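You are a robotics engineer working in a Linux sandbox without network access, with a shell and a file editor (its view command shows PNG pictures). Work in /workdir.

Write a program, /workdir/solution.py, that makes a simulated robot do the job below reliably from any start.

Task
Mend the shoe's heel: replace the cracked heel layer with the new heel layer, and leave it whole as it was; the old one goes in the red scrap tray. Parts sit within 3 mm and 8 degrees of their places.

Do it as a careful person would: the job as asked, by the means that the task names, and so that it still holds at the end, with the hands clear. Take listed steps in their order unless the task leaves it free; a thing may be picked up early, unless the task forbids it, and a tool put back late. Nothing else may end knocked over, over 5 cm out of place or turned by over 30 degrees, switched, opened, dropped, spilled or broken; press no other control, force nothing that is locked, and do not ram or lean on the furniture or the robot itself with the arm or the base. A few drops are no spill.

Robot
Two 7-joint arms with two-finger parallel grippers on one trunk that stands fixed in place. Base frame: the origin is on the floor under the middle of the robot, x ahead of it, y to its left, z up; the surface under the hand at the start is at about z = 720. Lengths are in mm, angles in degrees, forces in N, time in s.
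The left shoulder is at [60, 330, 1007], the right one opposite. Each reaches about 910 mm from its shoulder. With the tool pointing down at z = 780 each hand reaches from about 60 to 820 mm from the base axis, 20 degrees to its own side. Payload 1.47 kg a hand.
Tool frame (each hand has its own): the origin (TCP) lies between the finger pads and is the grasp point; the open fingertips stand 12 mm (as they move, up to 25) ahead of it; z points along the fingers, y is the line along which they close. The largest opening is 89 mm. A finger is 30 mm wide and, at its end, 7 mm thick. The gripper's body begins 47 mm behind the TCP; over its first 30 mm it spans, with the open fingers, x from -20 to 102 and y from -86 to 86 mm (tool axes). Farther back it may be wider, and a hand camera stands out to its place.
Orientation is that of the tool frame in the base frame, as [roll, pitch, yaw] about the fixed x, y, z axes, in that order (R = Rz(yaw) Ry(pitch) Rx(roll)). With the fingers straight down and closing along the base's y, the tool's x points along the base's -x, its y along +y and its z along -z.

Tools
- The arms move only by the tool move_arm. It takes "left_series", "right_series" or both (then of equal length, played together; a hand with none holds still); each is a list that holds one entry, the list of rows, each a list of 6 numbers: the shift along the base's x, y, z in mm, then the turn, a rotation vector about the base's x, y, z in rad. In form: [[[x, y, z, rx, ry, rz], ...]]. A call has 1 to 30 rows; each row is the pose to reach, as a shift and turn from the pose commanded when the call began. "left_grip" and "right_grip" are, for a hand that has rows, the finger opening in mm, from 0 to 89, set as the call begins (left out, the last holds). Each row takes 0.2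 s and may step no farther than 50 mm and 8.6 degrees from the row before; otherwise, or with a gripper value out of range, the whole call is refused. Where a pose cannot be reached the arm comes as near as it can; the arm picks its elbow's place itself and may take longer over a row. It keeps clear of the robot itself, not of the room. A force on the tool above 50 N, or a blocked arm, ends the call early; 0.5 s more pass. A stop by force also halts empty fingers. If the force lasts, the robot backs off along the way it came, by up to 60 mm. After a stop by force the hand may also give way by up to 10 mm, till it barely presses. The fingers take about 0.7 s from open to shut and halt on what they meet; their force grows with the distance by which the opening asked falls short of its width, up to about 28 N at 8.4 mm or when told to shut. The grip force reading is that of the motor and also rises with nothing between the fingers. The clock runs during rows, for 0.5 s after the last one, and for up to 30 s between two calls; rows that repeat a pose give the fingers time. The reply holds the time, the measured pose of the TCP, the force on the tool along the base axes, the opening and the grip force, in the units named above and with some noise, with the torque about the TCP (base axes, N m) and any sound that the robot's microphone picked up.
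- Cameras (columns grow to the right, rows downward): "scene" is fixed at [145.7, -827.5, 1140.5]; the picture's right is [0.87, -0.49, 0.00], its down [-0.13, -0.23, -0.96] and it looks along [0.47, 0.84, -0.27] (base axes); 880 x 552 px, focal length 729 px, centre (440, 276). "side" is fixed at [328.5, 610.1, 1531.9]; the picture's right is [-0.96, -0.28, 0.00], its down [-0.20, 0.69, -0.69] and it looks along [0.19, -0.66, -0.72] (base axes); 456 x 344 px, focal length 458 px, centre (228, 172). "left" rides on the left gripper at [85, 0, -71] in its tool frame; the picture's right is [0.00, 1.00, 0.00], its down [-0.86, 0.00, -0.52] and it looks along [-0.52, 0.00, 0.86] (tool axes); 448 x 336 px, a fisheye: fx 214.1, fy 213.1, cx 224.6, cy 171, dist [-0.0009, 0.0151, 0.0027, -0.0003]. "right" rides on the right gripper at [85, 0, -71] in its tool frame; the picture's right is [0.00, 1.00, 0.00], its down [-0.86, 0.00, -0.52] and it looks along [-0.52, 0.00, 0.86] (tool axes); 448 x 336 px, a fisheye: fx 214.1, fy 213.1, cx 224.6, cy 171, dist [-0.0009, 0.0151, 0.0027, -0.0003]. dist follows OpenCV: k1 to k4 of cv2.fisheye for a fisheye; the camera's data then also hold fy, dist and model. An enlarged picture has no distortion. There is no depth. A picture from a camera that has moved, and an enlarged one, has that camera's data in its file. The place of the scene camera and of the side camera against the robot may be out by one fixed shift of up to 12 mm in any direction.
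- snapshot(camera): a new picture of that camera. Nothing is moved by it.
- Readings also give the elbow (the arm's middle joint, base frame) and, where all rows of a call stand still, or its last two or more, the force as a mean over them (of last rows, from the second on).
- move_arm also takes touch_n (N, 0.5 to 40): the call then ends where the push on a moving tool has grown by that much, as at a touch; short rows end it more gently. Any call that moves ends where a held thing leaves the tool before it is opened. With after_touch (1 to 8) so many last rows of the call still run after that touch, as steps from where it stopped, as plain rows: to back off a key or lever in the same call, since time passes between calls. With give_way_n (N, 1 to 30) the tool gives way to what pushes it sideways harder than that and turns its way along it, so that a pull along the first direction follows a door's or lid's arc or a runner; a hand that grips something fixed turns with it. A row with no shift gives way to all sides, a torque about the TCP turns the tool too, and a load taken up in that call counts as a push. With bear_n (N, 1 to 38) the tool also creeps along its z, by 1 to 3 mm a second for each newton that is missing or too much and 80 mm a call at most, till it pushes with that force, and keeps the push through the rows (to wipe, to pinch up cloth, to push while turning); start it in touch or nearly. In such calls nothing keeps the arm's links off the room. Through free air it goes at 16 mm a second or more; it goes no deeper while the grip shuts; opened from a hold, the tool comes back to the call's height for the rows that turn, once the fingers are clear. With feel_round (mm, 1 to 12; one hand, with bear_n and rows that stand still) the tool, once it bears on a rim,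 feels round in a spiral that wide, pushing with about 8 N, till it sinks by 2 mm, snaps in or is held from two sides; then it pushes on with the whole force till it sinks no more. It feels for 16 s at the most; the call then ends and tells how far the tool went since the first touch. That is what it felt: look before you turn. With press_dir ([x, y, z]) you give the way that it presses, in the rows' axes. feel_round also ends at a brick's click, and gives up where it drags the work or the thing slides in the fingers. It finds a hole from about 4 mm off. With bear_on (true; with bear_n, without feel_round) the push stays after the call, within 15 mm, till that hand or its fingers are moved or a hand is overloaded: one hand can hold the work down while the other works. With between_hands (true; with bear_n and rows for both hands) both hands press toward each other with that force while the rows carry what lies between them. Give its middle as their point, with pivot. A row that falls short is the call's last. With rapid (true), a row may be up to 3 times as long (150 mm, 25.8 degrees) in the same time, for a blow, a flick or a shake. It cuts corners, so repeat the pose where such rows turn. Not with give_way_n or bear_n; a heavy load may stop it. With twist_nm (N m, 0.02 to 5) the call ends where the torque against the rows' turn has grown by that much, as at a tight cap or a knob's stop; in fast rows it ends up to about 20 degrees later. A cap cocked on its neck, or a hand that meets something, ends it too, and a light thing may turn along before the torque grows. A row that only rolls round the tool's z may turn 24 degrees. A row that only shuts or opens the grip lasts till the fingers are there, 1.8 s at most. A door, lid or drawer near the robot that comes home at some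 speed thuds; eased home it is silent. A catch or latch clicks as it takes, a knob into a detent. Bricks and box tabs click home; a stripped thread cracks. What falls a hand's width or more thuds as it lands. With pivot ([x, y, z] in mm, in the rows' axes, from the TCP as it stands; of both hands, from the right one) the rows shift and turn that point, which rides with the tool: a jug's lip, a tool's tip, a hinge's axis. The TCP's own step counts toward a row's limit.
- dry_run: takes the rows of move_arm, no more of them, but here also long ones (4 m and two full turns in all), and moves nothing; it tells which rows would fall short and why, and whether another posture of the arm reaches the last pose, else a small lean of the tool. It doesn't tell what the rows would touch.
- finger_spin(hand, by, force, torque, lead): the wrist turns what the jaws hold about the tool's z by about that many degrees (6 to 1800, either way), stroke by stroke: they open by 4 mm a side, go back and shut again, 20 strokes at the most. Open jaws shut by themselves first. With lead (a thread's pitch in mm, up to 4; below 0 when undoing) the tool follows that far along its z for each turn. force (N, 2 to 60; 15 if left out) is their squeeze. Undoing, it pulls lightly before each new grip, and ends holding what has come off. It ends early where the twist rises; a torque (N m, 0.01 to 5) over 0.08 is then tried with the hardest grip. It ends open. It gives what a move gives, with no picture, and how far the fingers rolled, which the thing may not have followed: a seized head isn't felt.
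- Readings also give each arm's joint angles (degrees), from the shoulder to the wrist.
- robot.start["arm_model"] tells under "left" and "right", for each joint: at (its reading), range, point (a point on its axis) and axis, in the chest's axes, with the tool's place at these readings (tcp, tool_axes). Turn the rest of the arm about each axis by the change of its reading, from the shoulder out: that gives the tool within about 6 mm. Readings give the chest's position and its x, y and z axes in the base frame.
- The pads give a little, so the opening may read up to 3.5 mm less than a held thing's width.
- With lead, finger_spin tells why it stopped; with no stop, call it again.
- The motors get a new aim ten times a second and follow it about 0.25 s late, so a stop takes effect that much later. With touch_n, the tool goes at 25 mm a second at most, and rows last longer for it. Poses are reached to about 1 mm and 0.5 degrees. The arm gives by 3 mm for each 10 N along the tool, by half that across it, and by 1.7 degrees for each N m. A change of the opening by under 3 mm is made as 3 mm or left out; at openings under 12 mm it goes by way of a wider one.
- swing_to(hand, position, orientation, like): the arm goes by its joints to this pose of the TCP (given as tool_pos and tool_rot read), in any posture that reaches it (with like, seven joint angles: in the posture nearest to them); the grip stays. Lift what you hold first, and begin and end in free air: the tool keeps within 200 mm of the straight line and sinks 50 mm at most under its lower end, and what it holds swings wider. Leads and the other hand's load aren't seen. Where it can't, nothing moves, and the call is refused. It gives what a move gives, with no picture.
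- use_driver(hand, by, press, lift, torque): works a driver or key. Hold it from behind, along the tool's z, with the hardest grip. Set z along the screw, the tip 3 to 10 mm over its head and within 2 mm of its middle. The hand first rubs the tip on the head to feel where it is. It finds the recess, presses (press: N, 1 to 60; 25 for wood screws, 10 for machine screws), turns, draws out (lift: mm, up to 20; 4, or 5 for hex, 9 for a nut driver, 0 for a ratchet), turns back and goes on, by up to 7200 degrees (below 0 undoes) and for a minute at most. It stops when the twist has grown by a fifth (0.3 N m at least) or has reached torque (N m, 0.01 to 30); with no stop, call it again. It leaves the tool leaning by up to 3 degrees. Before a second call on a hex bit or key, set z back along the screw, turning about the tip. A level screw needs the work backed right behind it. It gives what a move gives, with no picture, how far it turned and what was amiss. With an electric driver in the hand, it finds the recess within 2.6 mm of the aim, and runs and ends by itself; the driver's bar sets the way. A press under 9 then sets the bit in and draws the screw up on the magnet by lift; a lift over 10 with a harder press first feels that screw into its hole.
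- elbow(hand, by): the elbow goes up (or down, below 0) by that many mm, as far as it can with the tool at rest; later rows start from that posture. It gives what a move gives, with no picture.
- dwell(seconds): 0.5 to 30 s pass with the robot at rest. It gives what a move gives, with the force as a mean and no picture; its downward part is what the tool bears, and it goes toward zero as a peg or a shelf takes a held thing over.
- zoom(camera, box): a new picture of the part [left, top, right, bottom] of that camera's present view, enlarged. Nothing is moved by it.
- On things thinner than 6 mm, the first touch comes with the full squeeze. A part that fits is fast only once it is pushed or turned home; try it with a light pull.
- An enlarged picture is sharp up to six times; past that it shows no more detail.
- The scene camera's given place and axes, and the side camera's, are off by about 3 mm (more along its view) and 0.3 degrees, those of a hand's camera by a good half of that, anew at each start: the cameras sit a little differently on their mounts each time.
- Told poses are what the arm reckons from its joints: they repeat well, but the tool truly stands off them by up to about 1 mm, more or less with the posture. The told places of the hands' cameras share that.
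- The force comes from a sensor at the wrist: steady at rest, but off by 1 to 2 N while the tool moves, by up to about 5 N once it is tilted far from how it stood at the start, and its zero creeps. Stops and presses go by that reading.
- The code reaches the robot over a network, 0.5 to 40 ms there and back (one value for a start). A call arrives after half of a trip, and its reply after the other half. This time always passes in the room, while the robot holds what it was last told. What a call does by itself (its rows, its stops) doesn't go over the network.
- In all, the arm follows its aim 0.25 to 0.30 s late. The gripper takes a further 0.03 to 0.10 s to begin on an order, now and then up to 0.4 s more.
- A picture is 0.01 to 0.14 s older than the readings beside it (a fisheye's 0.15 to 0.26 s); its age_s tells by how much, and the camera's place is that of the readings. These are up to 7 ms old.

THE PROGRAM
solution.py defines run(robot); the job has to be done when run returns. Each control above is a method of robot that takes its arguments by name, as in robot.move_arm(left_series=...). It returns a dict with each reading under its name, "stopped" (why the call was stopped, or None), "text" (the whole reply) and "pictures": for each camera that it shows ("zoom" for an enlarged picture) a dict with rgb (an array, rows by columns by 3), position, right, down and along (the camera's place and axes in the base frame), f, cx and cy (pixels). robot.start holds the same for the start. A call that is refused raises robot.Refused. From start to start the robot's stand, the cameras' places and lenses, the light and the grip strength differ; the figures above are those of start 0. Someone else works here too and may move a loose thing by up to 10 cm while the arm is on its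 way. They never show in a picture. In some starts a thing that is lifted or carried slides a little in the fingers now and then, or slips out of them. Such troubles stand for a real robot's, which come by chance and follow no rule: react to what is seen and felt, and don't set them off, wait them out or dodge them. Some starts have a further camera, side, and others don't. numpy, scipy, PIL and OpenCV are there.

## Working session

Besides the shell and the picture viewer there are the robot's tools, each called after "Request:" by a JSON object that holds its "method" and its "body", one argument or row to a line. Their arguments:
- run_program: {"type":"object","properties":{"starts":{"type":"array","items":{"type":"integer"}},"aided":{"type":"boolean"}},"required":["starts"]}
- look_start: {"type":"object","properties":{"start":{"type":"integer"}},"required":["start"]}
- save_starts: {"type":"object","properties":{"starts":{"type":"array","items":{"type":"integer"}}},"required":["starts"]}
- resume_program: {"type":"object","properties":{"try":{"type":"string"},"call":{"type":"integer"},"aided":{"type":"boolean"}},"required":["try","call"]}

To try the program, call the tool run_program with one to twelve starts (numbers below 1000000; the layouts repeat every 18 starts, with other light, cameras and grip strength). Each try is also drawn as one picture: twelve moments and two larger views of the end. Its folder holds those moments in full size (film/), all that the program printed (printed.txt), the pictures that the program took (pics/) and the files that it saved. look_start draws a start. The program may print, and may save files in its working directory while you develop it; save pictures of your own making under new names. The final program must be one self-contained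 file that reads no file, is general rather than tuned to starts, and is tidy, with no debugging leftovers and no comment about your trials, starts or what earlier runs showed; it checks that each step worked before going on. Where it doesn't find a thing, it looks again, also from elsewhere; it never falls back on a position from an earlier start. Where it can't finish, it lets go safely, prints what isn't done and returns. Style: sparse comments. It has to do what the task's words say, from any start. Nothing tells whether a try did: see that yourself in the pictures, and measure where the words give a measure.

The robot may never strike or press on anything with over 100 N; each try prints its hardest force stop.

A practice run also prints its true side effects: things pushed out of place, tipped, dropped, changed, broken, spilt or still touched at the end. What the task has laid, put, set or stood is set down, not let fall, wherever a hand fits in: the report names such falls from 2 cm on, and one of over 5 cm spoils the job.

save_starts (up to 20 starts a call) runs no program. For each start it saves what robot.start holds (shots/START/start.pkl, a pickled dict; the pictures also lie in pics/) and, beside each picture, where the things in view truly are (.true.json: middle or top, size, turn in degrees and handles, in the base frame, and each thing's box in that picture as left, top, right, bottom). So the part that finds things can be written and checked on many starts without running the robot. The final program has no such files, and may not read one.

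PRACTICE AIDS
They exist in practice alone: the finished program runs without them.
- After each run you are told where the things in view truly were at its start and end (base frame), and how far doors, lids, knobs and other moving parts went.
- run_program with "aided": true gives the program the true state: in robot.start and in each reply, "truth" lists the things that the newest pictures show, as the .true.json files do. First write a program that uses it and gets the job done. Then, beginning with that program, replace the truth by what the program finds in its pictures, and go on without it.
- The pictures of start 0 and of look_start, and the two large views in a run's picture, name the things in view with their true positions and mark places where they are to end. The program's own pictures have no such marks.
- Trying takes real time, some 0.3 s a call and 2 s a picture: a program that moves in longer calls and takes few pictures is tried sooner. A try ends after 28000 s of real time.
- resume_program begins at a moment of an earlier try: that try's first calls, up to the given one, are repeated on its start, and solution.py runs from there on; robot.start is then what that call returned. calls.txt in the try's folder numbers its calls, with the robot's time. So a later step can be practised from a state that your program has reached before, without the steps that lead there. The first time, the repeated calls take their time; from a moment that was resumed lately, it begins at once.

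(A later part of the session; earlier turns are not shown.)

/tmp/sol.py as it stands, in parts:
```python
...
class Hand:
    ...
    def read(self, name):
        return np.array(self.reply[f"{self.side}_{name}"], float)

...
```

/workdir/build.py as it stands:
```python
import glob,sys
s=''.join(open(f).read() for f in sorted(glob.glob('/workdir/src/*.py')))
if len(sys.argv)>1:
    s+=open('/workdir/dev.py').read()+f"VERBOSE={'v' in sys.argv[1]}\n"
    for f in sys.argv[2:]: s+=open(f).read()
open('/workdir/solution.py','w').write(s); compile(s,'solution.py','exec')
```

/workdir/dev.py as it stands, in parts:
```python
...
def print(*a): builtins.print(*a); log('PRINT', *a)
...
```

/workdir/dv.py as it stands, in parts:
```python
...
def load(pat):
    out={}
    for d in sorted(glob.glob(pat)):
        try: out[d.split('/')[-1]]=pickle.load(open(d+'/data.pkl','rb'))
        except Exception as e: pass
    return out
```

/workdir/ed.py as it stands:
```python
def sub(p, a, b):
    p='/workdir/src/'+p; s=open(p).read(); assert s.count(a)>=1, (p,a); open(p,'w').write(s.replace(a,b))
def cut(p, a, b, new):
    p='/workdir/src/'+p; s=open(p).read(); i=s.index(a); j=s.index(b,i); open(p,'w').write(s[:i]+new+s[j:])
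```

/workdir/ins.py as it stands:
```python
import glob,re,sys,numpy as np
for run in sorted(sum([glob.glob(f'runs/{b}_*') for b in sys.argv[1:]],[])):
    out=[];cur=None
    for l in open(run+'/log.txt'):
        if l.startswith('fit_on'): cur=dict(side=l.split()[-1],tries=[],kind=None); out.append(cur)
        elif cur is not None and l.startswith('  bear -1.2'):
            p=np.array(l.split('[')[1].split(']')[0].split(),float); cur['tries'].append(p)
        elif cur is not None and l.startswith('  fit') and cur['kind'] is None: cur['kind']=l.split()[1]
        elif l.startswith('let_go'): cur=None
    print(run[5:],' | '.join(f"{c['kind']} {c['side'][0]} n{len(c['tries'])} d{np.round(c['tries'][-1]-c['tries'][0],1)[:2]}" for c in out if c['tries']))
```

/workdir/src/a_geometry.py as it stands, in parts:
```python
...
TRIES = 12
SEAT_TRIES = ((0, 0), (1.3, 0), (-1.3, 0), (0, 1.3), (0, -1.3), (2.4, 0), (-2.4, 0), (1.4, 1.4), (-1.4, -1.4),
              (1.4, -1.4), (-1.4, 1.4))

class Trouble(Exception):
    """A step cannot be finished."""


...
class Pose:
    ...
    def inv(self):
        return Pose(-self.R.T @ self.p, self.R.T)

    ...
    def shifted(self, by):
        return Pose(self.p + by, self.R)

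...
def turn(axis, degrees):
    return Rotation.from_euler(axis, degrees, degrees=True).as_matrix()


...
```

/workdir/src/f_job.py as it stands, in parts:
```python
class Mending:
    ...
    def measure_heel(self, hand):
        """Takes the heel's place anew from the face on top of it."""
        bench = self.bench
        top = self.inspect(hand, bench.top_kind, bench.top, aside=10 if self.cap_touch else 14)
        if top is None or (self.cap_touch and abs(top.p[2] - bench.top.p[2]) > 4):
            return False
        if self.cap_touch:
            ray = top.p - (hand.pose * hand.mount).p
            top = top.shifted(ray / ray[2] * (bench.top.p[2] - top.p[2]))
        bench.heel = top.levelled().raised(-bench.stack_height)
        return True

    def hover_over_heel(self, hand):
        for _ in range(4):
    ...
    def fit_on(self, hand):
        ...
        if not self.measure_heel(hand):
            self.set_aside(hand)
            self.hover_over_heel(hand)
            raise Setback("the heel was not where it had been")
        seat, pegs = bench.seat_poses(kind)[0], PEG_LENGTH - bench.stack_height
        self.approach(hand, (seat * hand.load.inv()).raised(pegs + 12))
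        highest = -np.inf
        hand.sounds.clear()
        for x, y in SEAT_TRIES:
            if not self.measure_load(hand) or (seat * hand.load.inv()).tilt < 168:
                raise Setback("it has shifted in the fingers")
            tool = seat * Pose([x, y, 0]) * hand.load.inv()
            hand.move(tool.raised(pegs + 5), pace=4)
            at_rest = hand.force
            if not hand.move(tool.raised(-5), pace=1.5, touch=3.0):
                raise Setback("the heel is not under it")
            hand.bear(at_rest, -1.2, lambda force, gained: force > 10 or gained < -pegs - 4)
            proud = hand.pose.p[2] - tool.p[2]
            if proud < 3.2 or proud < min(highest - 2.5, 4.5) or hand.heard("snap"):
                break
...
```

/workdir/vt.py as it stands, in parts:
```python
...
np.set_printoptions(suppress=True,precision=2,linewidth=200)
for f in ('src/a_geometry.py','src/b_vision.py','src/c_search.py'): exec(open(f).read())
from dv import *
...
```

```bash
cd /workdir && sed -n '92,135p;305,327p' runs/041_start89/log.txt | cut -c1-230; python3 ins.py 027 028 036 037 041 | cut -c1-200
```

```text
fit_on #139 t198.2 left
  fit new #140 ag 0.95 [412.7 189.8 808.1] yaw 129.3 tilt 9.4 ERR [ 0.7 -1.2 -0.9] 0.3 truetilt 171 gap [5.9 4.6 0.5 1.5] 0.1s
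  fit heel #143 ag 0.81 [460.1  68.1 849.1] yaw -92.9 tilt 0.0 ERR [ 0.1  0.5 -0.9] -2.9 truetilt 0 gap [5.7 4.6 1.5 0.7] 0.1s
  fit new #145 ag 0.87 [460.5  65.9 885.2] yaw -92.5 tilt 0.2 ERR [-0.5 -0.1 -0.8] 0.5 truetilt 180 gap [5.8 4.4 0.4 1.5] 0.2s
   #147 t211.1 l [459.7  46.4 888. ] F [0.1 0.3 0.4] w 58.0 28.6 [] stopped in row 7 (left hand): the force on the tool changed by as much as w
  bear -1.2 0.6/0.0 0.5/0.0 2.7/-0.1 4.5/-0.1 6.1/-0.2 8.7/-0.4 8.8/-1.0 9.4/-1.8 9.8/-2.4 10.2/-3.2 -> [459.8  45.9 884.9] [ 0.3 -0.2  1.1]
  fit new #159 ag 0.89 [460.   66.9 881.2] yaw -93.0 tilt 6.2 ERR [-0.  -0.1  0.2] -0.0 truetilt 174 gap [5.9 4.4 0.3 1.6] 0.2s
   #161 t227.9 l [459.7  48.2 888.5] F [0.3 0.5 0.3] w 58.0 27.8 [] stopped in row 7 (left hand): the force on the tool changed by as much as w
  bear -1.2 0.3/0.0 -0.1/0.0 2.2/-0.2 -0.2/-2.8 -0.2/-3.4 -0.5/-4.8 -0.1/-6.0 -0.3/-7.5 2.5/-7.7 3.5/-7.8 3.3/-9.3 3.8/-9.7 4.2/-10.1 3.8/-11.8 4.1/-13.3 4.7/-13.3 8.6/-13.3 10.2/-13.3 -> [459.6  48.5 875.3] [-0.2 -0.2  0.1]
let_go #179 t249.3 left
  fit new #182 ag 0.94 [460.2  68.1 858.9] yaw -92.9 tilt 0.0 ERR [ 0.2  0.1 -0.1] 0.1 truetilt 180 gap [6.  4.4 0.5 2.2] 0.1s
STEP 3
choose_grip #182 t252.9 cap [369.3 138.8 739.7] 
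pick_up #184 t252.9 left cap [ 4.   0.  14.6]
  fit cap #187 ag 0.93 [369.1 139.2 740.6] yaw -89.6 tilt 0.0 ERR [0.1 0.2 0.6] 0.4 truetilt 0 gap [0.8 1.8 5.7 6.5] 0.1s
  fit cap #190 ag 0.91 [369.1 139.1 740.2] yaw -89.5 tilt 0.0 ERR [0.1 0.1 0.2] 0.5 truetilt 0 gap [0.5 2.5 6.1 6.8] 0.2s
fit_on #193 t271.6 left
  fit cap #194 ag 0.92 [369.6 138.5 802. ] yaw -89.4 tilt 0.3 ERR [-0.4 -0.5  0. ] 0.6 truetilt 0 gap [0.8 2.9 6.5 7. ] 0.1s
INJ dropped cap at [414.2  92.5 933.6] -> [369.0, 137.0, 735.0] -88.0 0
PRINT Setback: injected drop.
recover #198 t275.8
STEP 3
search #200 t279.2 cap  
  fit cap #205 ag 0.90 [368.9 136.5 733.5] yaw -87.6 tilt 0.0 ERR [-0.1 -0.5 -6.5] 0.4 truetilt 0 gap [1.3 1.3 5.4 6.3] 0.1s
choose_grip #205 t281.9 cap [368.6 137.3 739.7] 
pick_up #207 t281.9 left cap [ 4.   0.  14.6]
  fit cap #210 ag 0.93 [368.8 137.5 740.7] yaw -87.5 tilt 0.0 ERR [-0.2  0.5  0.7] 0.5 truetilt 0 gap [0.7 1.9 5.8 6.5] 0.1s
  fit cap #213 ag 0.92 [369.1 137.7 740.2] yaw -87.5 tilt 0.0 ERR [0.1 0.7 0.2] 0.5 truetilt 0 gap [0.5 2.2 5.9 6.6] 0.1s
fit_on #216 t300.6 left
  fit cap #217 ag 0.91 [368.6 137.5 801.8] yaw -87.3 tilt 0.2 ERR [-0.4 -0.5 -0.2] 0.7 truetilt 0 gap [0.7 2.7 6.3 6.9] 0.1s
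  fit new #219 ag 0.94 [460.   68.3 859.2] yaw -92.8 tilt 0.0 ERR [0.  0.3 0.2] 0.2 truetilt 180 gap [5.9 4.3 0.4 2.2] 0.1s
  fit cap #221 ag 0.92 [459.9  67.7 886.7] yaw -92.7 tilt 0.2 ERR [-0.1 -0.3 -0.3] 0.3 truetilt 0 gap [0.8 2.9 6.5 7.1] 0.1s
   #223 t310.1 l [460.3  63.9 889. ] F [ 0.1 -0.1  0.1] w 58.0 28.0 [] stopped in row 7 (left hand): the force on the tool changed by as much as w
  bear -1.2 0.4/0.0 0.3/0.0 2.7/-0.1 4.6/-0.3 6.7/-0.6 7.8/-0.7 10.0/-0.7 11.7/-0.8 -> [460.   63.3 888.4] [ 0.4 -0.5  1.2]
  fit cap #233 ag 0.93 [459.7  68.  879.8] yaw -92.9 tilt 0.2 ERR [-0.3  0.  -0.2] 0.1 truetilt 0 gap [0.7 2.7 6.3 6.9] 0.2s
   #235 t324.2 l [459.5  61.6 889.5] F [-0.2  0.4  0.3] w 58.0 28.5 [] stopped in row 6 (left hand): the force on the tool changed by as much as w
  bear -1.2 0.7/0.0 0.5/0.0 2.7/-0.1 4.8/-0.1 7.1/-0.1 9.4/-0.1 11.2/-0.1 -> [459.8  61.5 889.5] [-0.5  0.2  0.8]
  fit cap #244 ag 0.92 [459.8  66.4 880. ] yaw -93.0 tilt 0.3 ERR [-0.2  0.4  0. ] -0.0 truetilt 0 gap [0.7 2.8 6.4 7. ] 0.2s
   #246 t337.2 l [460.4  63.9 888.6] F [0.1 0.2 0.3] w 58.0 27.6 [] stopped in row 7 (left hand): the force on the tool changed by as much as w
  bear -1.2 0.6/0.0 0.7/0.2 2.9/0.1 4.9/0.0 6.5/-0.1 9.5/-0.3 9.7/-0.5 13.2/-0.6 -> [459.9  63.6 888.3] [ 1.5 -2.6  0.9]
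  fit cap #256 ag 0.92 [459.7  68.8 880. ] yaw -92.8 tilt 0.2 ERR [-0.3 -0.2  0. ] 0.2 truetilt 0 gap [0.7 2.8 6.4 6.9] 0.1s
   #258 t351.1 l [460.9  63.6 889. ] F [-0.6  0.3  0.1] w 58.0 27.6 [] stopped in row 6 (left hand): the force on the tool changed by as much as w
  bear -1.2 0.3/0.0 0.4/0.0 2.6/-0.1 4.9/-0.4 6.6/-0.7 8.4/-0.9 10.5/-1.1 -> [460.4  63.5 888. ] [-0.3 -0.4  1. ]
  fit cap #267 ag 0.91 [461.4  67.5 880.5] yaw -92.8 tilt 0.2 ERR [ 0.4 -0.5 -0.5] 0.2 truetilt 0 gap [0.7 2.8 6.4 6.9] 0.2s
  fit cap #696 ag 0.84 [461.6  67.1 870.4] yaw -91.6 tilt 0.1 ERR [-0.4  0.1 -0.6] 0.4 truetilt 0 gap [0.6 2.5 6.2 6.8] 0.4s
  fit cap #696 ag 0.85 [461.6  67.1 870.4] yaw -91.6 tilt 0.2 ERR [-0.4  0.1 -0.6] 0.4 truetilt 0 gap [0.6 2.5 6.2 6.8] 0.1s
ease_off #698 t890.8 left 
  bear 1.5 0.4/0.0 0.2/0.0 -0.2/0.9 -0.4/2.9 -0.3/3.9 -> [462.1  63.  890. ] [ 0.2 -0.5 -0.3]
fit_on #703 t897.1 left
  fit cap #704 ag 0.91 [461.9  67.3 893.2] yaw -91.5 tilt 0.1 ERR [-0.1  0.3  0.2] 0.5 truetilt 0 gap [0.6 2.6 6.3 6.9] 0.1s
  fit new #706 ag 0.94 [461.9  67.8 859.1] yaw -93.0 tilt 0.0 ERR [-0.1  0.8  0.1] -0.0 truetilt 180 gap [6.  4.3 0.5 2.2] 0.1s
  fit cap #708 ag 0.92 [462.3  67.8 886.2] yaw -93.3 tilt 0.3 ERR [ 0.3 -0.2  0.2] -0.3 truetilt 0 gap [0.6 2.7 6.3 6.9] 0.1s
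   #710 t905.8 l [461.6  63.4 888.5] F [ 0.1  0.1 -0.3] w 58.0 27.8 [] stopped in row 7 (left hand): the force on the tool changed by as much as w
  bear -1.2 0.4/0.0 0.3/0.0 2.4/0.0 4.6/-0.1 6.6/-0.1 8.5/-2.0 6.0/-2.5 7.5/-2.5 9.0/-2.7 12.6/-2.7 -> [461.8  63.  886. ] [ 0.4 -0.3  1. ]
let_go #720 t917.7 left
  fit cap #723 ag 0.86 [462.   67.4 870.5] yaw -92.6 tilt 0.0 ERR [ 0.   0.4 -0.5] 0.4 truetilt 0 gap [0.6 2.  5.8 6.6] 0.2s
press_cap #723 t921.0 left
touch_cap #723 t921.0 left
   #726 t928.2 l [462.4  65.3 894.9] F [ 0.   0.1 -0.3] w 0.0 22.3 [] stopped in row 11 (left hand): the force on the tool changed by as much as 
  touch z 869.9
   #739 t943.6 l [462.7  65.3 893.2] F [-2.7  2.4 18.5] w 0.0 21.7 ['heard: snap'] 
  bear -1.5 0.0/0.0 -0.2/-0.1 -0.1/-2.1 0.2/-3.1 3.4/-3.4 6.1/-3.5 7.0/-3.5 10.1/-3.7 12.0/-3.7 13.2/-3.8 16.5/-3.9 18.2/-4.1 19.4/-4.8 -> [462.9  65.2 893.6] [0.5 0.1 1.3]
touch_cap #741 t946.0 left
   #744 t951.4 l [462.   65.4 893.4] F [ 0.3 -0.2 -0.2] w 0.0 22.1 [] stopped in row 12 (left hand): the force on the tool changed by as much as 
  touch z 868.4
PRINT The heel is mended.
END 747 957.4
027_start24 new l n1 d[0. 0.] | cap l n1 d[0. 0.]
027_start25 new l n1 d[0. 0.] | cap l n1 d[0. 0.]
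027_start26 new l n3 d[-0.3  1.1] | cap l n1 d[0. 0.]
027_start27 new l n1 d[0. 0.] | cap l n3 d[0.4 0.8]
027_start28 new l n1 d[0. 0.] | cap l n5 d[-0.4  0.2]
027_start29 new l n1 d[0. 0.] | cap l n1 d[0. 0.]
027_start30 new l n1 d[0. 0.] | cap l n1 d[0. 0.]
027_start31 new l n1 d[0. 0.] | cap l n1 d[0. 0.]
027_start32 new l n1 d[0. 0.] | cap r n1 d[0. 0.]
027_start33 new l n1 d[0. 0.] | cap l n1 d[0. 0.]
027_start34 new l n1 d[0. 0.] | cap l n1 d[0. 0.]
027_start35 new l n1 d[0. 0.] | cap l n1 d[0. 0.]
028_start0 new l n1 d[0. 0.] | cap l n1 d[0. 0.]
028_start24 new l n1 d[0. 0.] | cap l n1 d[0. 0.]
028_start26 new l n1 d[0. 0.] | cap l n1 d[0. 0.]
028_start36 new l n1 d[0. 0.] | cap l n3 d[-0.3  0.9]
028_start37 new l n1 d[0. 0.] | cap l n1 d[0. 0.]
028_start38 new l n1 d[0. 0.] | cap l n1 d[0. 0.]
028_start39 new l n1 d[0. 0.] | cap l n1 d[0. 0.]
028_start40 new l n1 d[0. 0.] | cap l n1 d[0. 0.]
028_start41 new l n1 d[0. 0.] | cap l n1 d[0. 0.]
028_start42 new l n1 d[0. 0.] | cap l n1 d[0. 0.]
028_start43 new l n1 d[0. 0.] | cap l n1 d[0. 0.]
028_start44 new l n2 d[-0.5 -2.6] | cap l n1 d[0. 0.]
036_start71 new l n1 d[0. 0.] | cap l n1 d[0. 0.]
036_start72 
036_start73 new l n1 d[0. 0.] | cap l n1 d[0. 0.]
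036_start74 new l n1 d[0. 0.] | cap l n3 d[-0.2  1.5]
036_start75 new l n1 d[0. 0.] | cap l n1 d[0. 0.]
036_start76 new l n1 d[0. 0.] | cap l n1 d[0. 0.]
036_start77 new l n1 d[0. 0.] | cap l n1 d[0. 0.]
036_start78 new l n1 d[0. 0.] | cap l n1 d[0. 0.]
037_start72 new l n1 d[0. 0.] | cap l n1 d[0. 0.]
037_start79 new l n1 d[0. 0.] | cap l n1 d[0. 0.]
037_start80 new l n1 d[0. 0.] | cap l n1 d[0. 0.]
037_start81 new l n1 d[0. 0.] | cap l n1 d[0. 0.]
037_start82 new l n1 d[0. 0.] | cap l n1 d[0. 0.]
037_start83 
037_start84 new l n1 d[0. 0.] | cap l n1 d[0. 0.]
037_start85 new l n1 d[0. 0.] | cap l n1 d[0. 0.]
041_start83 new l n1 d[0. 0.] | cap l n1 d[0. 0.]
041_start86 new l n1 d[0. 0.]
041_start87 new l n1 d[0. 0.] | cap l n1 d[0. 0.]
041_start88 new l n1 d[0. 0.] | cap l n1 d[0. 0.]
041_start89 new l n2 d[-0.2  2.6] | cap l n11 d[1.1 2.1] | cap l n11 d[1.1 1.1] | cap l n11 d[1.7 1.5] | cap l n1 d[0. 0.] | cap l n1 d[0. 0.]
041_start90 new l n1 d[0. 0.] | cap l n1 d[0. 0.]
041_start91 new l n1 d[0. 0.] | cap l n1 d[0. 0.]
041_start92 new l n1 d[0. 0.] | cap l n1 d[0. 0.]
```

```bash
cd /workdir && cat > yawstat.py <<'E'
import glob,re,sys,numpy as np
from collections import defaultdict
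D=defaultdict(list)
for run in sorted(sum([glob.glob(f'runs/{b}_*') for b in sys.argv[1:]],[])):
    ctx=''
    try: L=open(run+'/log.txt').read().split('\n')
    except: continue
    for l in L:
        if l and not l.startswith(' '): ctx=l.split()[0]
        m=re.match(r'  fit (\w+) #\d+ ag ([\d.]+) \[(.*?)\] yaw (\S+) tilt (\S+) ERR \[(.*?)\] (\S+) truetilt (\S+)',l)
        if m:
            p=np.array(m[3].split(),float); e=np.array(m[6].split(),float)
            k=m[1]; z={'heel':850,'cap':869,'old':859,'new':859}[k]
            if abs(p[2]-z)<3 and float(m[2])>0.6: D[k,ctx].append((*e,float(m[7]),float(m[4]),float(m[2])))
for k,v in sorted(D.items()):
    v=np.array(v); print(k,len(v),'err mean',v[:,:4].mean(0).round(2),'sd',v[:,:4].std(0).round(2),'max',abs(v[:,:4]).max(0).round(1),'yaw sd',v[:,4].std().round(2),'yaw range',v[:,4].min(),v[:,4].max(),'ag',v[:,5].mean().round(2))
print(sorted(np.array(D['heel','fit_on'])[:,3]))
E
python3 yawstat.py 027 028 029 030 031 032 033 034 035 036 037 041
```

```text
('cap', 'INJ') 52 err mean [0.07 0.12 0.6  0.07] sd [0.46 0.55 0.43 0.2 ] max [1.2 2.1 2.  0.5] yaw sd 0.2 yaw range -90.4 -89.5 ag 0.86
('cap', 'let_go') 65 err mean [ 0.08  0.03 -0.14  0.08] sd [0.65 0.58 0.47 0.33] max [1.8 2.1 1.4 0.9] yaw sd 0.56 yaw range -92.6 -88.8 ag 0.88
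('cap', 'pick_up') 230 err mean [-0.01 -0.1   0.25  0.  ] sd [0.44 0.49 0.75 0.27] max [1.4 1.5 2.9 1. ] yaw sd 0.6 yaw range -92.5 -88.8 ag 0.89
('cap', 'search') 129 err mean [-0.12 -1.51  0.88 12.28] sd [ 1.38  7.28  2.9  44.49] max [  5.5  27.6  17.9 175.7] yaw sd 51.08 yaw range -91.6 89.8 ag 0.89
('heel', 'WEIGHT') 5 err mean [-0.18 -0.34 -0.28 -0.04] sd [0.54 0.46 0.12 0.19] max [0.9 1.  0.5 0.3] yaw sd 0.68 yaw range -91.9 -90.0 ag 0.84
('heel', 'fit_on') 74 err mean [ 0.13  0.21 -0.48 -0.01] sd [0.58 0.92 0.51 0.39] max [2.4 2.9 2.  2.9] yaw sd 0.39 yaw range -92.9 -89.6 ag 0.87
('heel', 'let_go') 2 err mean [ 0.    0.5  -0.05 -0.05] sd [0.3  0.1  0.15 0.15] max [0.3 0.6 0.2 0.2] yaw sd 0.15 yaw range -90.2 -89.9 ag 0.84
('heel', 'recover') 1 err mean [-0.2  0.  -0.2  0.1] sd [0. 0. 0. 0.] max [0.2 0.  0.2 0.1] yaw sd 0.0 yaw range -90.9 -90.9 ag 0.84
('new', 'fit_on') 72 err mean [-0.08  0.39  0.12  0.14] sd [0.58 0.63 0.46 0.34] max [1.8 2.9 1.6 0.9] yaw sd 0.9 yaw range -93.3 -88.8 ag 0.92
('new', 'let_go') 71 err mean [ 0.09  0.18 -0.01  0.06] sd [0.63 0.74 0.42 0.32] max [2.3 2.8 1.6 0.8] yaw sd 0.48 yaw range -92.9 -89.2 ag 0.93
('new', 'pick_up') 8 err mean [-0.12  0.01  0.29 -0.08] sd [0.32 0.25 0.37 0.26] max [0.6 0.5 0.8 0.5] yaw sd 0.26 yaw range -90.5 -89.7 ag 0.89
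('new', 'search') 6 err mean [-69.73 -26.03  52.77 -30.67] sd [69.64 26.36 52.67 30.75] max [142.1  56.3 107.1  63.5] yaw sd 1.3 yaw range -93.5 -89.7 ag 0.77
('old', 'pick_up') 228 err mean [ 0.13 -0.15  0.28 -0.05] sd [0.56 0.58 0.42 0.23] max [1.9 1.4 1.7 0.7] yaw sd 0.34 yaw range -91.7 -89.2 ag 0.83
('old', 'search') 28 err mean [ 0.44 -0.06 -0.29 -0.01] sd [0.64 0.4  0.49 0.61] max [1.2 0.7 1.2 2.6] yaw sd 0.93 yaw range -91.8 -87.4 ag 0.81
[np.float64(-2.9), np.float64(-0.6), np.float64(-0.3), np.float64(-0.3), np.float64(-0.3), np.float64(-0.3), np.float64(-0.2), np.float64(-0.2), np.float64(-0.2), np.float64(-0.2), np.float64(-0.2), np.float64(-0.2), np.float64(-0.2), np.float64(-0.2), np.float64(-0.2), np.float64(-0.1), np.float64(-0.1), np.float64(-0.1), np.float64(-0.1), np.float64(-0.1), np.float64(-0.1), np.float64(-0.1), np.float64(-0.1), np.float64(-0.1), np.float64(0.0), np.float64(0.0), np.float64(0.0), np.float64(-0.0), np.float64(-0.0), np.float64(0.0), np.float64(0.0), np.float64(-0.0), np.float64(-0.0), np.float64(0.0), np.float64(0.0), np.float64(0.0), np.float64(-0.0), np.float64(-0.0), np.float64(0.0), np.float64(0.0), np.float64(-0.0), np.float64(0.0), np.float64(0.1), np.float64(0.1), np.float64(0.1), np.float64(0.1), np.float64(0.1), np.float64(0.1), np.float64(0.1), np.float64(0.1), np.float64(0.1), np.float64(0.1), np.float64(0.1), np.float64(0.1), np.float64(0.2), np.float64(0.2), np.float64(0.2), np.float64(0.2), np.float64(0.2), np.float64(0.2), np.float64(0.2), np.float64(0.2), np.float64(0.2), np.float64(0.2), np.float64(0.2), np.float64(0.3), np.float64(0.3), np.float64(0.3), np.float64(0.3), np.float64(0.3), np.float64(0.3), np.float64(0.4), np.float64(0.4), np.float64(0.4)]
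```

```bash
cd /workdir && cat > e1.py <<'E'
from ed import *
sub('f_job.py','''            top = top.shifted(ray / ray[2] * (bench.top.p[2] - top.p[2]))
        bench.heel''','''            top = top.shifted(ray / ray[2] * (bench.top.p[2] - top.p[2]))
            turned = (bench.heel.inv() * top).yaw
            if abs(turned) < 4:  # so little may be a layer's play on the pegs
                top = top * Pose(np.zeros(3), turn("z", -turned * 2 / 3))
        bench.heel''')
cut('a_geometry.py','SEAT_TRIES =','\n\nclass Trouble','''SEAT_TRIES = ((0, 0, 0), (1.3, 0, 0), (-1.3, 0, 0), (0, 1.3, 0), (0, -1.3, 0), (0, 0, 2.5), (0, 0, -2.5), (2.4, 0, 0),
              (-2.4, 0, 0), (1.4, 1.4, 0), (-1.4, -1.4, 0), (1.4, -1.4, 0), (-1.4, 1.4, 0))  # x, y and turn
''')
sub('f_job.py','for x, y in SEAT_TRIES:','for x, y, spin in SEAT_TRIES:')
sub('f_job.py','tool = seat * Pose([x, y, 0]) * hand.load.inv()','tool = seat * Pose([x, y, 0], turn("z", spin)) * hand.load.inv()')
E
python3 e1.py && sed -n 76,180p src/a_geometry.py && awk 'length>120' src/*.py; python3 build.py q x_drop.py
```

```text
    def backed(self, by):
        return Pose(self.p - by * self.R[:, 2], self.R)

    def at_height(self, z):
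        return Pose([self.p[0], self.p[1], z], self.R)

    def levelled(self):
        return Pose(self.p, turn("z", self.yaw))

    @property
    def yaw(self):
        return np.degrees(np.arctan2(self.R[1, 0] - self.R[0, 1], self.R[0, 0] + self.R[1, 1]))

    @property
    def tilt(self):
        return np.degrees(np.arccos(np.clip(self.R[2, 2], -1, 1)))


def turn(axis, degrees):
    return Rotation.from_euler(axis, degrees, degrees=True).as_matrix()


def pointing_down(p, yaw, lean=0.0):
    return Pose(p, turn("z", yaw) @ turn("y", 180 + lean))


def angle_between(a, b):
    return np.degrees(Rotation.from_matrix(a.R.T @ b.R).magnitude())


def distance(a, b):
    return np.linalg.norm(a.p - b.p)


def unit(v):
    return v / (np.linalg.norm(v, axis=-1, keepdims=True) + 1e-12)


def grid(*axes):
    return np.stack(np.meshgrid(*axes, indexing="ij"), -1).reshape(-1, len(axes))


def box_gap(points, low, high):
    return np.maximum(np.subtract(low, points), np.subtract(points, high)).max(-1)


def tip_reach(opening):
    """How far the fingertips stand ahead of the TCP."""
    return float(np.interp(opening, [0, 30, 50, 58, 64, 70, 80, 89], [25, 25, 23.5, 22.4, 21.1, 19.6, 16.4, 12]))


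def outline(step):
    """Points round a part and their outward normals."""
    r = WIDTH / 2
    centre = r - LENGTH / 2
    a = np.radians(np.linspace(90, 270, int(np.pi * r / step)))
    normals = [np.c_[np.cos(a), np.sin(a)]]
    points = [normals[0] * r + [centre, 0]]
    along = np.arange(centre + step, LENGTH / 2 - 1.5, step)
    for side in (-1, 1):
        points.append(np.c_[along, np.full(len(along), side * r)])
        normals.append(np.tile([0.0, side], (len(along), 1)))
    across = np.linspace(2 - r, r - 2, int(WIDTH / step))
    points.append(np.c_[np.full(len(across), LENGTH / 2), across])
    normals.append(np.tile([1.0, 0.0], (len(across), 1)))
    return [np.c_[np.vstack(v), np.zeros(sum(map(len, v)))] for v in (points, normals)]


def turned_over(kind):
    return Pose(-THICKNESS[kind] * UP, turn("x", 180))


def facing(kind, part, eye):
    """A part's frame laid in whichever of its two faces is turned to an eye."""
    return part if part.local(eye)[2] > -THICKNESS[kind] / 2 else part * turned_over(kind)


def middle(kind, part):
    return part.apply(-THICKNESS[kind] / 2 * UP)


def rim_points(kind):
    rim = outline(6.0)[0]
    return np.vstack([rim, rim - THICKNESS[kind] * UP])


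def outline_gap(points):
    """How far points (in a part's frame) lie outside its outline."""
    x, y = points[..., 0], points[..., 1]
    return np.maximum(x - LENGTH / 2, np.hypot(np.minimum(x - (WIDTH - LENGTH) / 2, 0), y) - WIDTH / 2)


def face_points(step, margin):
    points = grid(np.arange(-28, 29, step), np.arange(-28, 29, step), [0.0])
    return points[outline_gap(points) < -margin]


def surroundings(part, margin):
    reach = WIDTH / 2 + margin + 8
    return part.apply(grid([-reach, 0, reach], [-reach, 0, reach], [-10, 0]))
```

```bash
cd /workdir && cat src/b_vision.py src/c_search.py
```

```text
class View:
    """A picture of a hand's camera, with what the hand itself hides in it."""

    def __init__(self, picture, tool, opening, offset, load=None):
        self.picture, self.tool, self.opening, self.load = picture, tool, opening, load
        self.position = np.array(picture["position"], float) + tool.R @ offset
        self.axes = np.array([picture[k] for k in ("right", "down", "along")], float)
        self.rgb = picture["rgb"].astype(np.float32)
        self.smooth = cv2.GaussianBlur(self.rgb, (0, 0), 0.9)
        self._tensor = None

    def project(self, points):
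        return project(self.picture, (np.asarray(points, float) - self.position) @ self.axes.T)

    def scale(self, point):
        """Pixels per millimetre at a point."""
        return self.picture["f"] / np.linalg.norm(point - self.position)

    def shows(self, points):
        q = self.project(points)
        rows, cols = self.rgb.shape[:2]
        seen = (q > 3).all(-1) & (q < [cols - 4, rows - 4]).all(-1)
        seen &= unit(points - self.position) @ self.axes[2] > 0.45
        tip, half = tip_reach(self.opening), self.opening / 2
        boxes = [([-45, -100, -140], [38, 100, -43])]
        for low, high in (([-16.5, half - 1, tip - 46], [16.5, half + 9, tip + 1.5]),
                          ([-17, half, tip - 50], [17, half + 16, tip - 12]),
                          ([-19, half + 1, -60], [19, half + 24, tip - 30]),
                          ([-19, half + 1, -80], [19, 90, tip - 48])):
            boxes += [(low, high), ([low[0], -high[1], low[2]], [high[0], -low[1], high[2]])]
        eye = self.tool.local(self.position)
        ray = self.tool.local(points) - eye + 1e-9
        if self.load is not None:
            corners = self.load.apply(grid([-31, 31], [-32, 32], [-12, 2]))
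            boxes.append((corners.min(0), corners.max(0)))
        for low, high in boxes:
            a, b = (np.array(low) - eye) / ray, (np.array(high) - eye) / ray
            enter, leave = np.minimum(a, b).max(-1), np.maximum(a, b).min(-1)
            seen &= ~((enter < leave) & (enter < 1) & (leave > 0))
        return seen

    def colours(self, points):
        return sample(self.smooth, self.project(points))

    def edge_strength(self, q, normal):
        """From 0 to 1: how clearly an edge with this normal passes each pixel."""
        if self._tensor is None:
            image = np.log(cv2.GaussianBlur(self.rgb, (0, 0), 1.8) + 25)
            gx, gy = np.gradient(image, axis=1), np.gradient(image, axis=0)
            self._tensor = np.dstack([(gx * gx).sum(2), (gx * gy).sum(2), (gy * gy).sum(2)])
        j = sample(self._tensor, q)
        nx, ny = normal[..., 0], normal[..., 1]
        across = np.maximum(j[..., 0] * nx * nx + 2 * j[..., 1] * nx * ny + j[..., 2] * ny * ny, 0)
        s = np.maximum(np.sqrt(across) - 1.5 * np.sqrt(np.maximum(j[..., 0] + j[..., 2] - across, 0)), 0)
        return s / (s + 0.04)


def project(camera, local):
    x, y, z = local[..., 0], local[..., 1], local[..., 2]
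    if camera.get("model") == "fisheye":
        r = np.hypot(x, y) + 1e-9
        t = np.arctan2(r, z)
        k = t * (1 + sum(c * t ** (2 * i + 2) for i, c in enumerate(camera["dist"]))) / r
    else:
        k = 1 / np.maximum(z, 1e-3)
    return np.stack([camera["cx"] + camera["f"] * k * x, camera["cy"] + camera.get("fy", camera["f"]) * k * y], -1)


def sample(image, q):
    flat = np.asarray(q, np.float32).reshape(-1, 2)
    rows = -(-len(flat) // 512)
    padded = np.zeros((max(rows, 1) * 512, 2), np.float32)
    padded[:len(flat)] = np.clip(flat, -10, 5000) - 0.5
    out = cv2.remap(image, padded.reshape(-1, 512, 2), None, cv2.INTER_LINEAR, borderMode=cv2.BORDER_REPLICATE)
    return out.reshape(len(padded), -1)[:len(flat)].reshape(*np.shape(q)[:-1], -1)


def image_normals(view, points, tangents):
    q = view.project(points)
    t = unit(view.project(points + 0.2 * tangents) - q)
    return q, np.stack([t[..., 1], -t[..., 0]], -1)


def part_edges(kind, eye, step):
    """The edges of a part that an eye (in the part's frame) sees: points, tangents and weights."""
    c, depth = CHAMFER[kind], THICKNESS[kind]
    if eye[2] < -depth / 2:
        over = turned_over(kind)
        points, tangents, weights = part_edges(kind, over.local(eye), step)
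        return over.apply(points), tangents @ over.R.T, weights
    rim, normal = outline(step)
    tangent = np.cross(UP, normal)
    facing = ((eye - rim) * normal).sum(1) / max(eye[2], 1.0)
    wall = facing > 0
    upper = np.where((facing < -1)[:, None], rim - c * normal, rim - c * UP)
    lower = np.where((facing > 1)[:, None], rim - c * normal - depth * UP, rim - (depth - c) * UP)
    crease = facing > 0.2
    points = [upper[~wall], lower[wall], (rim - c * UP)[crease]]
    tangents = [tangent[~wall], tangent[wall], tangent[crease]]
    faint = 0.3 if kind == "heel" else 1.0
    weight = np.where(normal[:, 0] > 0.9, faint, 1.0)
    weights = [weight[~wall], faint * weight[wall], 0.4 * weight[crease]]
    return np.vstack(points), np.vstack(tangents), np.concatenate(weights)


def nearest_edges(view, q, normal, reach):
    """Along each normal, the offset in pixels to the most likely edge, and its clearness."""
    s = np.arange(-np.ceil(reach) - 2, np.ceil(reach) + 2.1, 0.5)
    along = np.stack([-normal[:, 1], normal[:, 0]], -1)
    line = q[:, None] + s[None, :, None] * normal[:, None]
    profile = sum(sample(view.smooth, line + d * along[:, None]) for d in (-2, 0, 2)) / 3
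    slope = np.linalg.norm(profile[:, 3:] - profile[:, :-3], axis=2) / 1.5
    s = (s[3:] + s[:-3]) / 2
    contrast = slope / (profile[:, 2:-1].mean(2) + 25)
    clear = (contrast ** 2 / (contrast ** 2 + 0.035 ** 2))[:, 1:-1]
    peak = (slope[:, 1:-1] >= slope[:, :-2]) & (slope[:, 1:-1] > slope[:, 2:])
    merit = peak * clear * contrast[:, 1:-1] ** 0.3 * np.exp(-0.5 * (s[1:-1] / (0.7 * reach)) ** 2)
    i, row = merit.argmax(1) + 1, np.arange(len(q))
    a, b, c = slope[row, i - 1], slope[row, i], slope[row, i + 1]
    fine = np.clip(0.25 * (a - c) / np.minimum(a - 2 * b + c, -1e-6), -0.25, 0.25)
    return s[i] + fine, clear[row, i - 1] * peak[row, i - 1]


def fit_edges(view, edges, start, sigma, reaches, masked=True):
    """Moves a pose till the model's edges lie on those in the picture; returns it and the share that agrees.

    sigma: how far each of the shifts (mm) and turns (degrees) in the model's axes may be expected to go."""
    pose, agreement = start, 0.0
    prior = 1 / np.asarray(sigma, float) ** 2
    for reach in reaches:
        local, tangent, weight = edges(pose.local(view.position))
        seen = view.shows(pose.apply(local)) if masked else np.ones(len(local), bool)
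        if seen.mean() < 0.4:
            return pose, 0.0
        local, tangent, weight = local[seen], tangent[seen], weight[seen]
        points, px = pose.apply(local), view.scale(pose.p)
        q, normal = image_normals(view, points, tangent @ pose.R.T)
        offset, clear = nearest_edges(view, q, normal, max(reach * px, 1.5))
        slope = np.stack([((view.project(points + 0.1 * e) - q) * normal).sum(1) for e in pose.R.T], 1) * 10 / px
        rows, errors = np.c_[slope, np.radians(np.cross(local, slope))], offset / px
        gone = np.r_[pose.R.T @ (pose.p - start.p), Rotation.from_matrix(start.R.T @ pose.R).as_rotvec(degrees=True)]
        change = np.zeros(6)
        for _ in range(5):
            w = 4 * weight * clear / (1 + ((errors - rows @ change) / (0.3 * reach)) ** 2) ** 1.5
            change = np.linalg.solve(rows.T * w @ rows + np.diag(prior), rows.T * w @ errors - prior * gone)
        pose = pose * Pose(change[:3], Rotation.from_rotvec(change[3:], degrees=True).as_matrix())
        agreement = (weight * clear * np.exp(-0.5 * ((errors - rows @ change) / 0.3) ** 2)).sum() / weight.sum()
    return pose, agreement


def finger_edges(opening):
    """The fingers' outlines in the tool frame."""
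    tip, half = tip_reach(opening) - 1.7, opening / 2
    points, tangents = [], []
    for a, b, n in (((-11, half, tip - 0.5), (11, half, tip - 0.5), 16),
                    ((-14.35, half, tip - 36), (-14.35, half, tip - 4), 20),
                    ((14.15, half + 2.8, tip), (14.15, half + 5.5, tip), 6)):
        for side in (-1, 1):
            line = np.linspace(a, b, n) * [1, side, 1]
            points.append(line)
            tangents.append(np.tile(unit(line[-1] - line[0]), (n, 1)))
    return np.vstack(points), np.vstack(tangents), np.ones(sum(map(len, points)))


def steps(extent, step):
    n = int(np.ceil(extent / step))
    return np.linspace(-extent, extent, 2 * n + 1) if n else np.zeros(1)


def likely_poses(view, edges, start, shifts, turns, count, masked=True):
    """The best few of a grid of poses, by how well their edges are seen."""
    found = []
    for rotation in turns:
        pose = Pose(start.p, start.R @ rotation)
        local, tangent, weight = edges(pose.local(view.position))
        points = pose.apply(local)
        weight = weight * (view.shows(points) if masked else 1)
        _, normal = image_normals(view, points, tangent @ pose.R.T)
        score = view.edge_strength(view.project(points + shifts[:, None]), normal) @ weight / (weight.sum() + 1e-9)
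        found += [(score[i], pose.shifted(shifts[i])) for i in np.argsort(-score)[:12]]
    best = []
    for _, pose in sorted(found, key=lambda f: -f[0]):
        if all(distance(pose, b) > 2.5 or angle_between(pose, b) > 6 for b in best):
            best.append(pose)
            if len(best) == count:
                break
    return best


def search_shifts(view, point, aside, deep, coarse):
    """Shifts across the line of sight and along it."""
    ray = unit(point - view.position)
    right = unit(np.cross(view.axes[1], ray))
    across = steps(aside, 1.2 * coarse)
    along = steps(deep, coarse * np.linalg.norm(point - view.position) / 35)
    return grid(across, across, along) @ np.array([right, np.cross(ray, right), ray])


def camera_offset(view):
    """How far the camera truly sits from its told place, from where it sees the pads; None if they are unclear."""
    def edges(_):
        return finger_edges(view.opening)

    shifts = grid(*[steps(6, 1.0)] * 3) @ view.tool.R.T
    fits = [fit_edges(view, edges, pose, [5, 5, 5, 0.01, 0.01, 0.01], (1.5, 1, 0.7, 0.7), masked=False)
            for pose in likely_poses(view, edges, view.tool, shifts, [np.eye(3)], 5, masked=False)]
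    pose, agreement = max(fits, key=lambda f: f[1])
    return -view.tool.local(pose.p) if agreement > 0.7 else None


def fit_part(view, kind, guess, aside=6.0, deep=4.0, yaw=5.0, pitch=0.0, roll=0.0, squeeze=1.0):
    """Looks for a part within these bounds (mm, degrees) of a guess; returns its pose and how well that agrees."""
    def edges(step):
        def seen_from(eye):
            points, tangents, weights = part_edges(kind, eye, step)
            return points * squeeze, tangents, weights
        return seen_from

    coarse = 2.0 if max(pitch, roll) > 20 else 1.0
    turns = [turn("zyx", a) for a in grid(steps(yaw, 4 * coarse), steps(pitch, 5 * coarse), steps(roll, 5 * coarse))]
    seeds = likely_poses(view, edges(3.0), guess, search_shifts(view, guess.p, aside, deep, coarse), turns, 10)
    sigma = [6, 6, 6, max(roll, 0.05), max(pitch, 0.05), 6]
    return max((fit_edges(view, edges(1.5), seed, sigma, (2 * coarse, 2, 1.5, 1, 0.7, 0.7)) for seed in seeds),
               key=lambda f: f[1])


def is_green(rgb):
    r, g, b = np.moveaxis(rgb, -1, 0)
    return (g > 1.2 * r + 4) & (g > 1.03 * b) & (g > 25)


def is_red(rgb):
    r, g, b = np.moveaxis(rgb, -1, 0)
    return (r > 2.1 * g + 10) & (r > 1.8 * b) & (b > 0.6 * g)


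def colour_gap(rgb, green, kind):
    """How unlike a colour is to a part's, both taken against the board's green; shade counts less than hue."""
    d = np.log((rgb + 2) / (green + 2) / COLOURS[kind])
    shade = d.mean(-1, keepdims=True)
    return np.hypot(shade[..., 0] / 0.35, np.linalg.norm(d - shade, axis=-1) / 0.09)


def face_colour(view, pose):
    points = pose.apply(face_points(4, 4))
    seen = view.shows(points)
    return np.median(view.colours(points[seen] if seen.sum() > 10 else points), 0)


def green_round(view, face, usual):
    """The board's colour in the light that falls round a part."""
    rim, normal = outline(4.0)
    ring = face.apply(rim + 12 * normal - 10 * UP)
    rgb = view.colours(ring)
    green = rgb[view.shows(ring) & is_green(rgb)]
    return np.median(green, 0) if len(green) > 10 else usual


def true_frame(view, kind, part):
    """Layers are alike on both faces, but the cap has holes only in its underside."""
    if kind != "cap":
        return part if part.tilt < 100 else part * turned_over(kind)
    face = facing(kind, part, view.position)
    if unit(face.local(view.position))[2] < 0.4 or not view.shows(face.apply(HOLES)).all():
        return part
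    spot, shifts = grid([-1, 0, 1], [-1, 0, 1], [0]), grid(steps(2, 1), steps(2, 1), [0])
    dark = view.colours(face.apply(HOLES[:, None, None] + shifts[:, None] + spot)).mean((2, 3)).min(1)
    plain = np.median(view.colours(face.apply(HOLES[:, None] + 5 * spot)).mean(2), 1)
    return face * turned_over(kind) if (dark / plain).mean() < 0.66 else face


def top_view(view, area, z):
    """The picture as seen from straight above at one height: places, colours and what is in sight."""
    xs, ys = (np.arange(low, high, MAP_STEP) for low, high in zip(*area))
    points = grid(xs, ys, [z]).reshape(len(xs), len(ys), 3)
    return points, view.colours(points), view.shows(points)


def rectangles(points, mask, seen):
    """The mask's patches, largest first: pose (x along the long side), size and whether it is wholly in sight."""
    mask = cv2.morphologyEx((mask & seen).astype(np.uint8), cv2.MORPH_OPEN, np.ones((3, 3), np.uint8))
    count, labels, stats, _ = cv2.connectedComponentsWithStats(mask)
    by_hidden = cv2.dilate((~seen).astype(np.uint8), np.ones((5, 5), np.uint8)) > 0
    for i in sorted(range(1, count), key=lambda i: -stats[i, cv2.CC_STAT_AREA])[:3]:
        patch = labels == i
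        centre, size, angle = cv2.minAreaRect(points[patch][:, :2].astype(np.float32))
        pose = Pose([*centre, points[0, 0, 2]], turn("z", angle if size[0] > size[1] else angle + 90))
        yield pose, np.sort(size)[::-1], (patch & by_hidden).sum() < 20


def find_board(view):
    """The board's pose, size and colour, or None."""
    points, rgb, seen = top_view(view, WORKSPACE, TABLE_Z + BOARD_THICKNESS)
    green = is_green(rgb) & seen
    for pose, size, _ in rectangles(points, green, seen):
        if size[0] > 300 and size[1] > 150:
            return pose, size, np.median(rgb[green], 0)
    return None


def find_tray(view, area, z):
    points, rgb, seen = top_view(view, area, z + TRAY_SIZE[2] / 2)
    for pose, size, whole in rectangles(points, is_red(rgb), seen):
        if whole and (abs(size - TRAY_SIZE[:2] - 8) < 22).all():
            return pose.at_height(z)
    return None


def part_candidates(view, kind, green, area, z, count=3):
    """Where something of a part's outline and colour may lie on this height: (score, pose), best first."""
    points, rgb, seen = top_view(view, area, z + THICKNESS[kind])
    image = np.log(cv2.GaussianBlur(rgb, (0, 0), 0.8) + 25)
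    gx, gy = np.gradient(image, axis=0), np.gradient(image, axis=1)
    pad = int(45 / MAP_STEP)
    edges = []
    for a in np.radians(np.arange(0, 180, 15)):
        across = np.linalg.norm(gx * np.cos(a) + gy * np.sin(a), axis=2)
        along = np.linalg.norm(gy * np.cos(a) - gx * np.sin(a), axis=2)
        s = np.maximum(across - 1.5 * along, 0).astype(np.float32)
        edges.append(np.pad(np.where(seen, s / (s + 0.05), np.float32(0.2)), pad))
    rim, normal = outline(3.0)
    yaws, scores = np.arange(0, 360, 8), []
    for yaw in yaws:
        cells = np.round((rim @ turn("z", yaw).T)[:, :2] / MAP_STEP).astype(int) + pad
        ways = np.round((np.degrees(np.arctan2(normal[:, 1], normal[:, 0])) + yaw) / 15).astype(int) % 12
        scores.append(sum(edges[w][i:i + seen.shape[0], j:j + seen.shape[1]] for (i, j), w in zip(cells, ways)))
    likeness = np.exp(-0.5 * (colour_gap(rgb, green, kind) / 3) ** 2) * seen
    score = np.max(scores, 0) / len(rim) * cv2.blur(likeness, (int(40 / MAP_STEP) | 1,) * 2)
    found = []
    for _ in range(count):
        cell = np.unravel_index(score.argmax(), score.shape)
        found.append((score[cell], Pose(points[cell], turn("z", yaws[np.argmax([s[cell] for s in scores])]))))
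        score[np.linalg.norm(points - points[cell], axis=2) < 15] = 0
    return found
```

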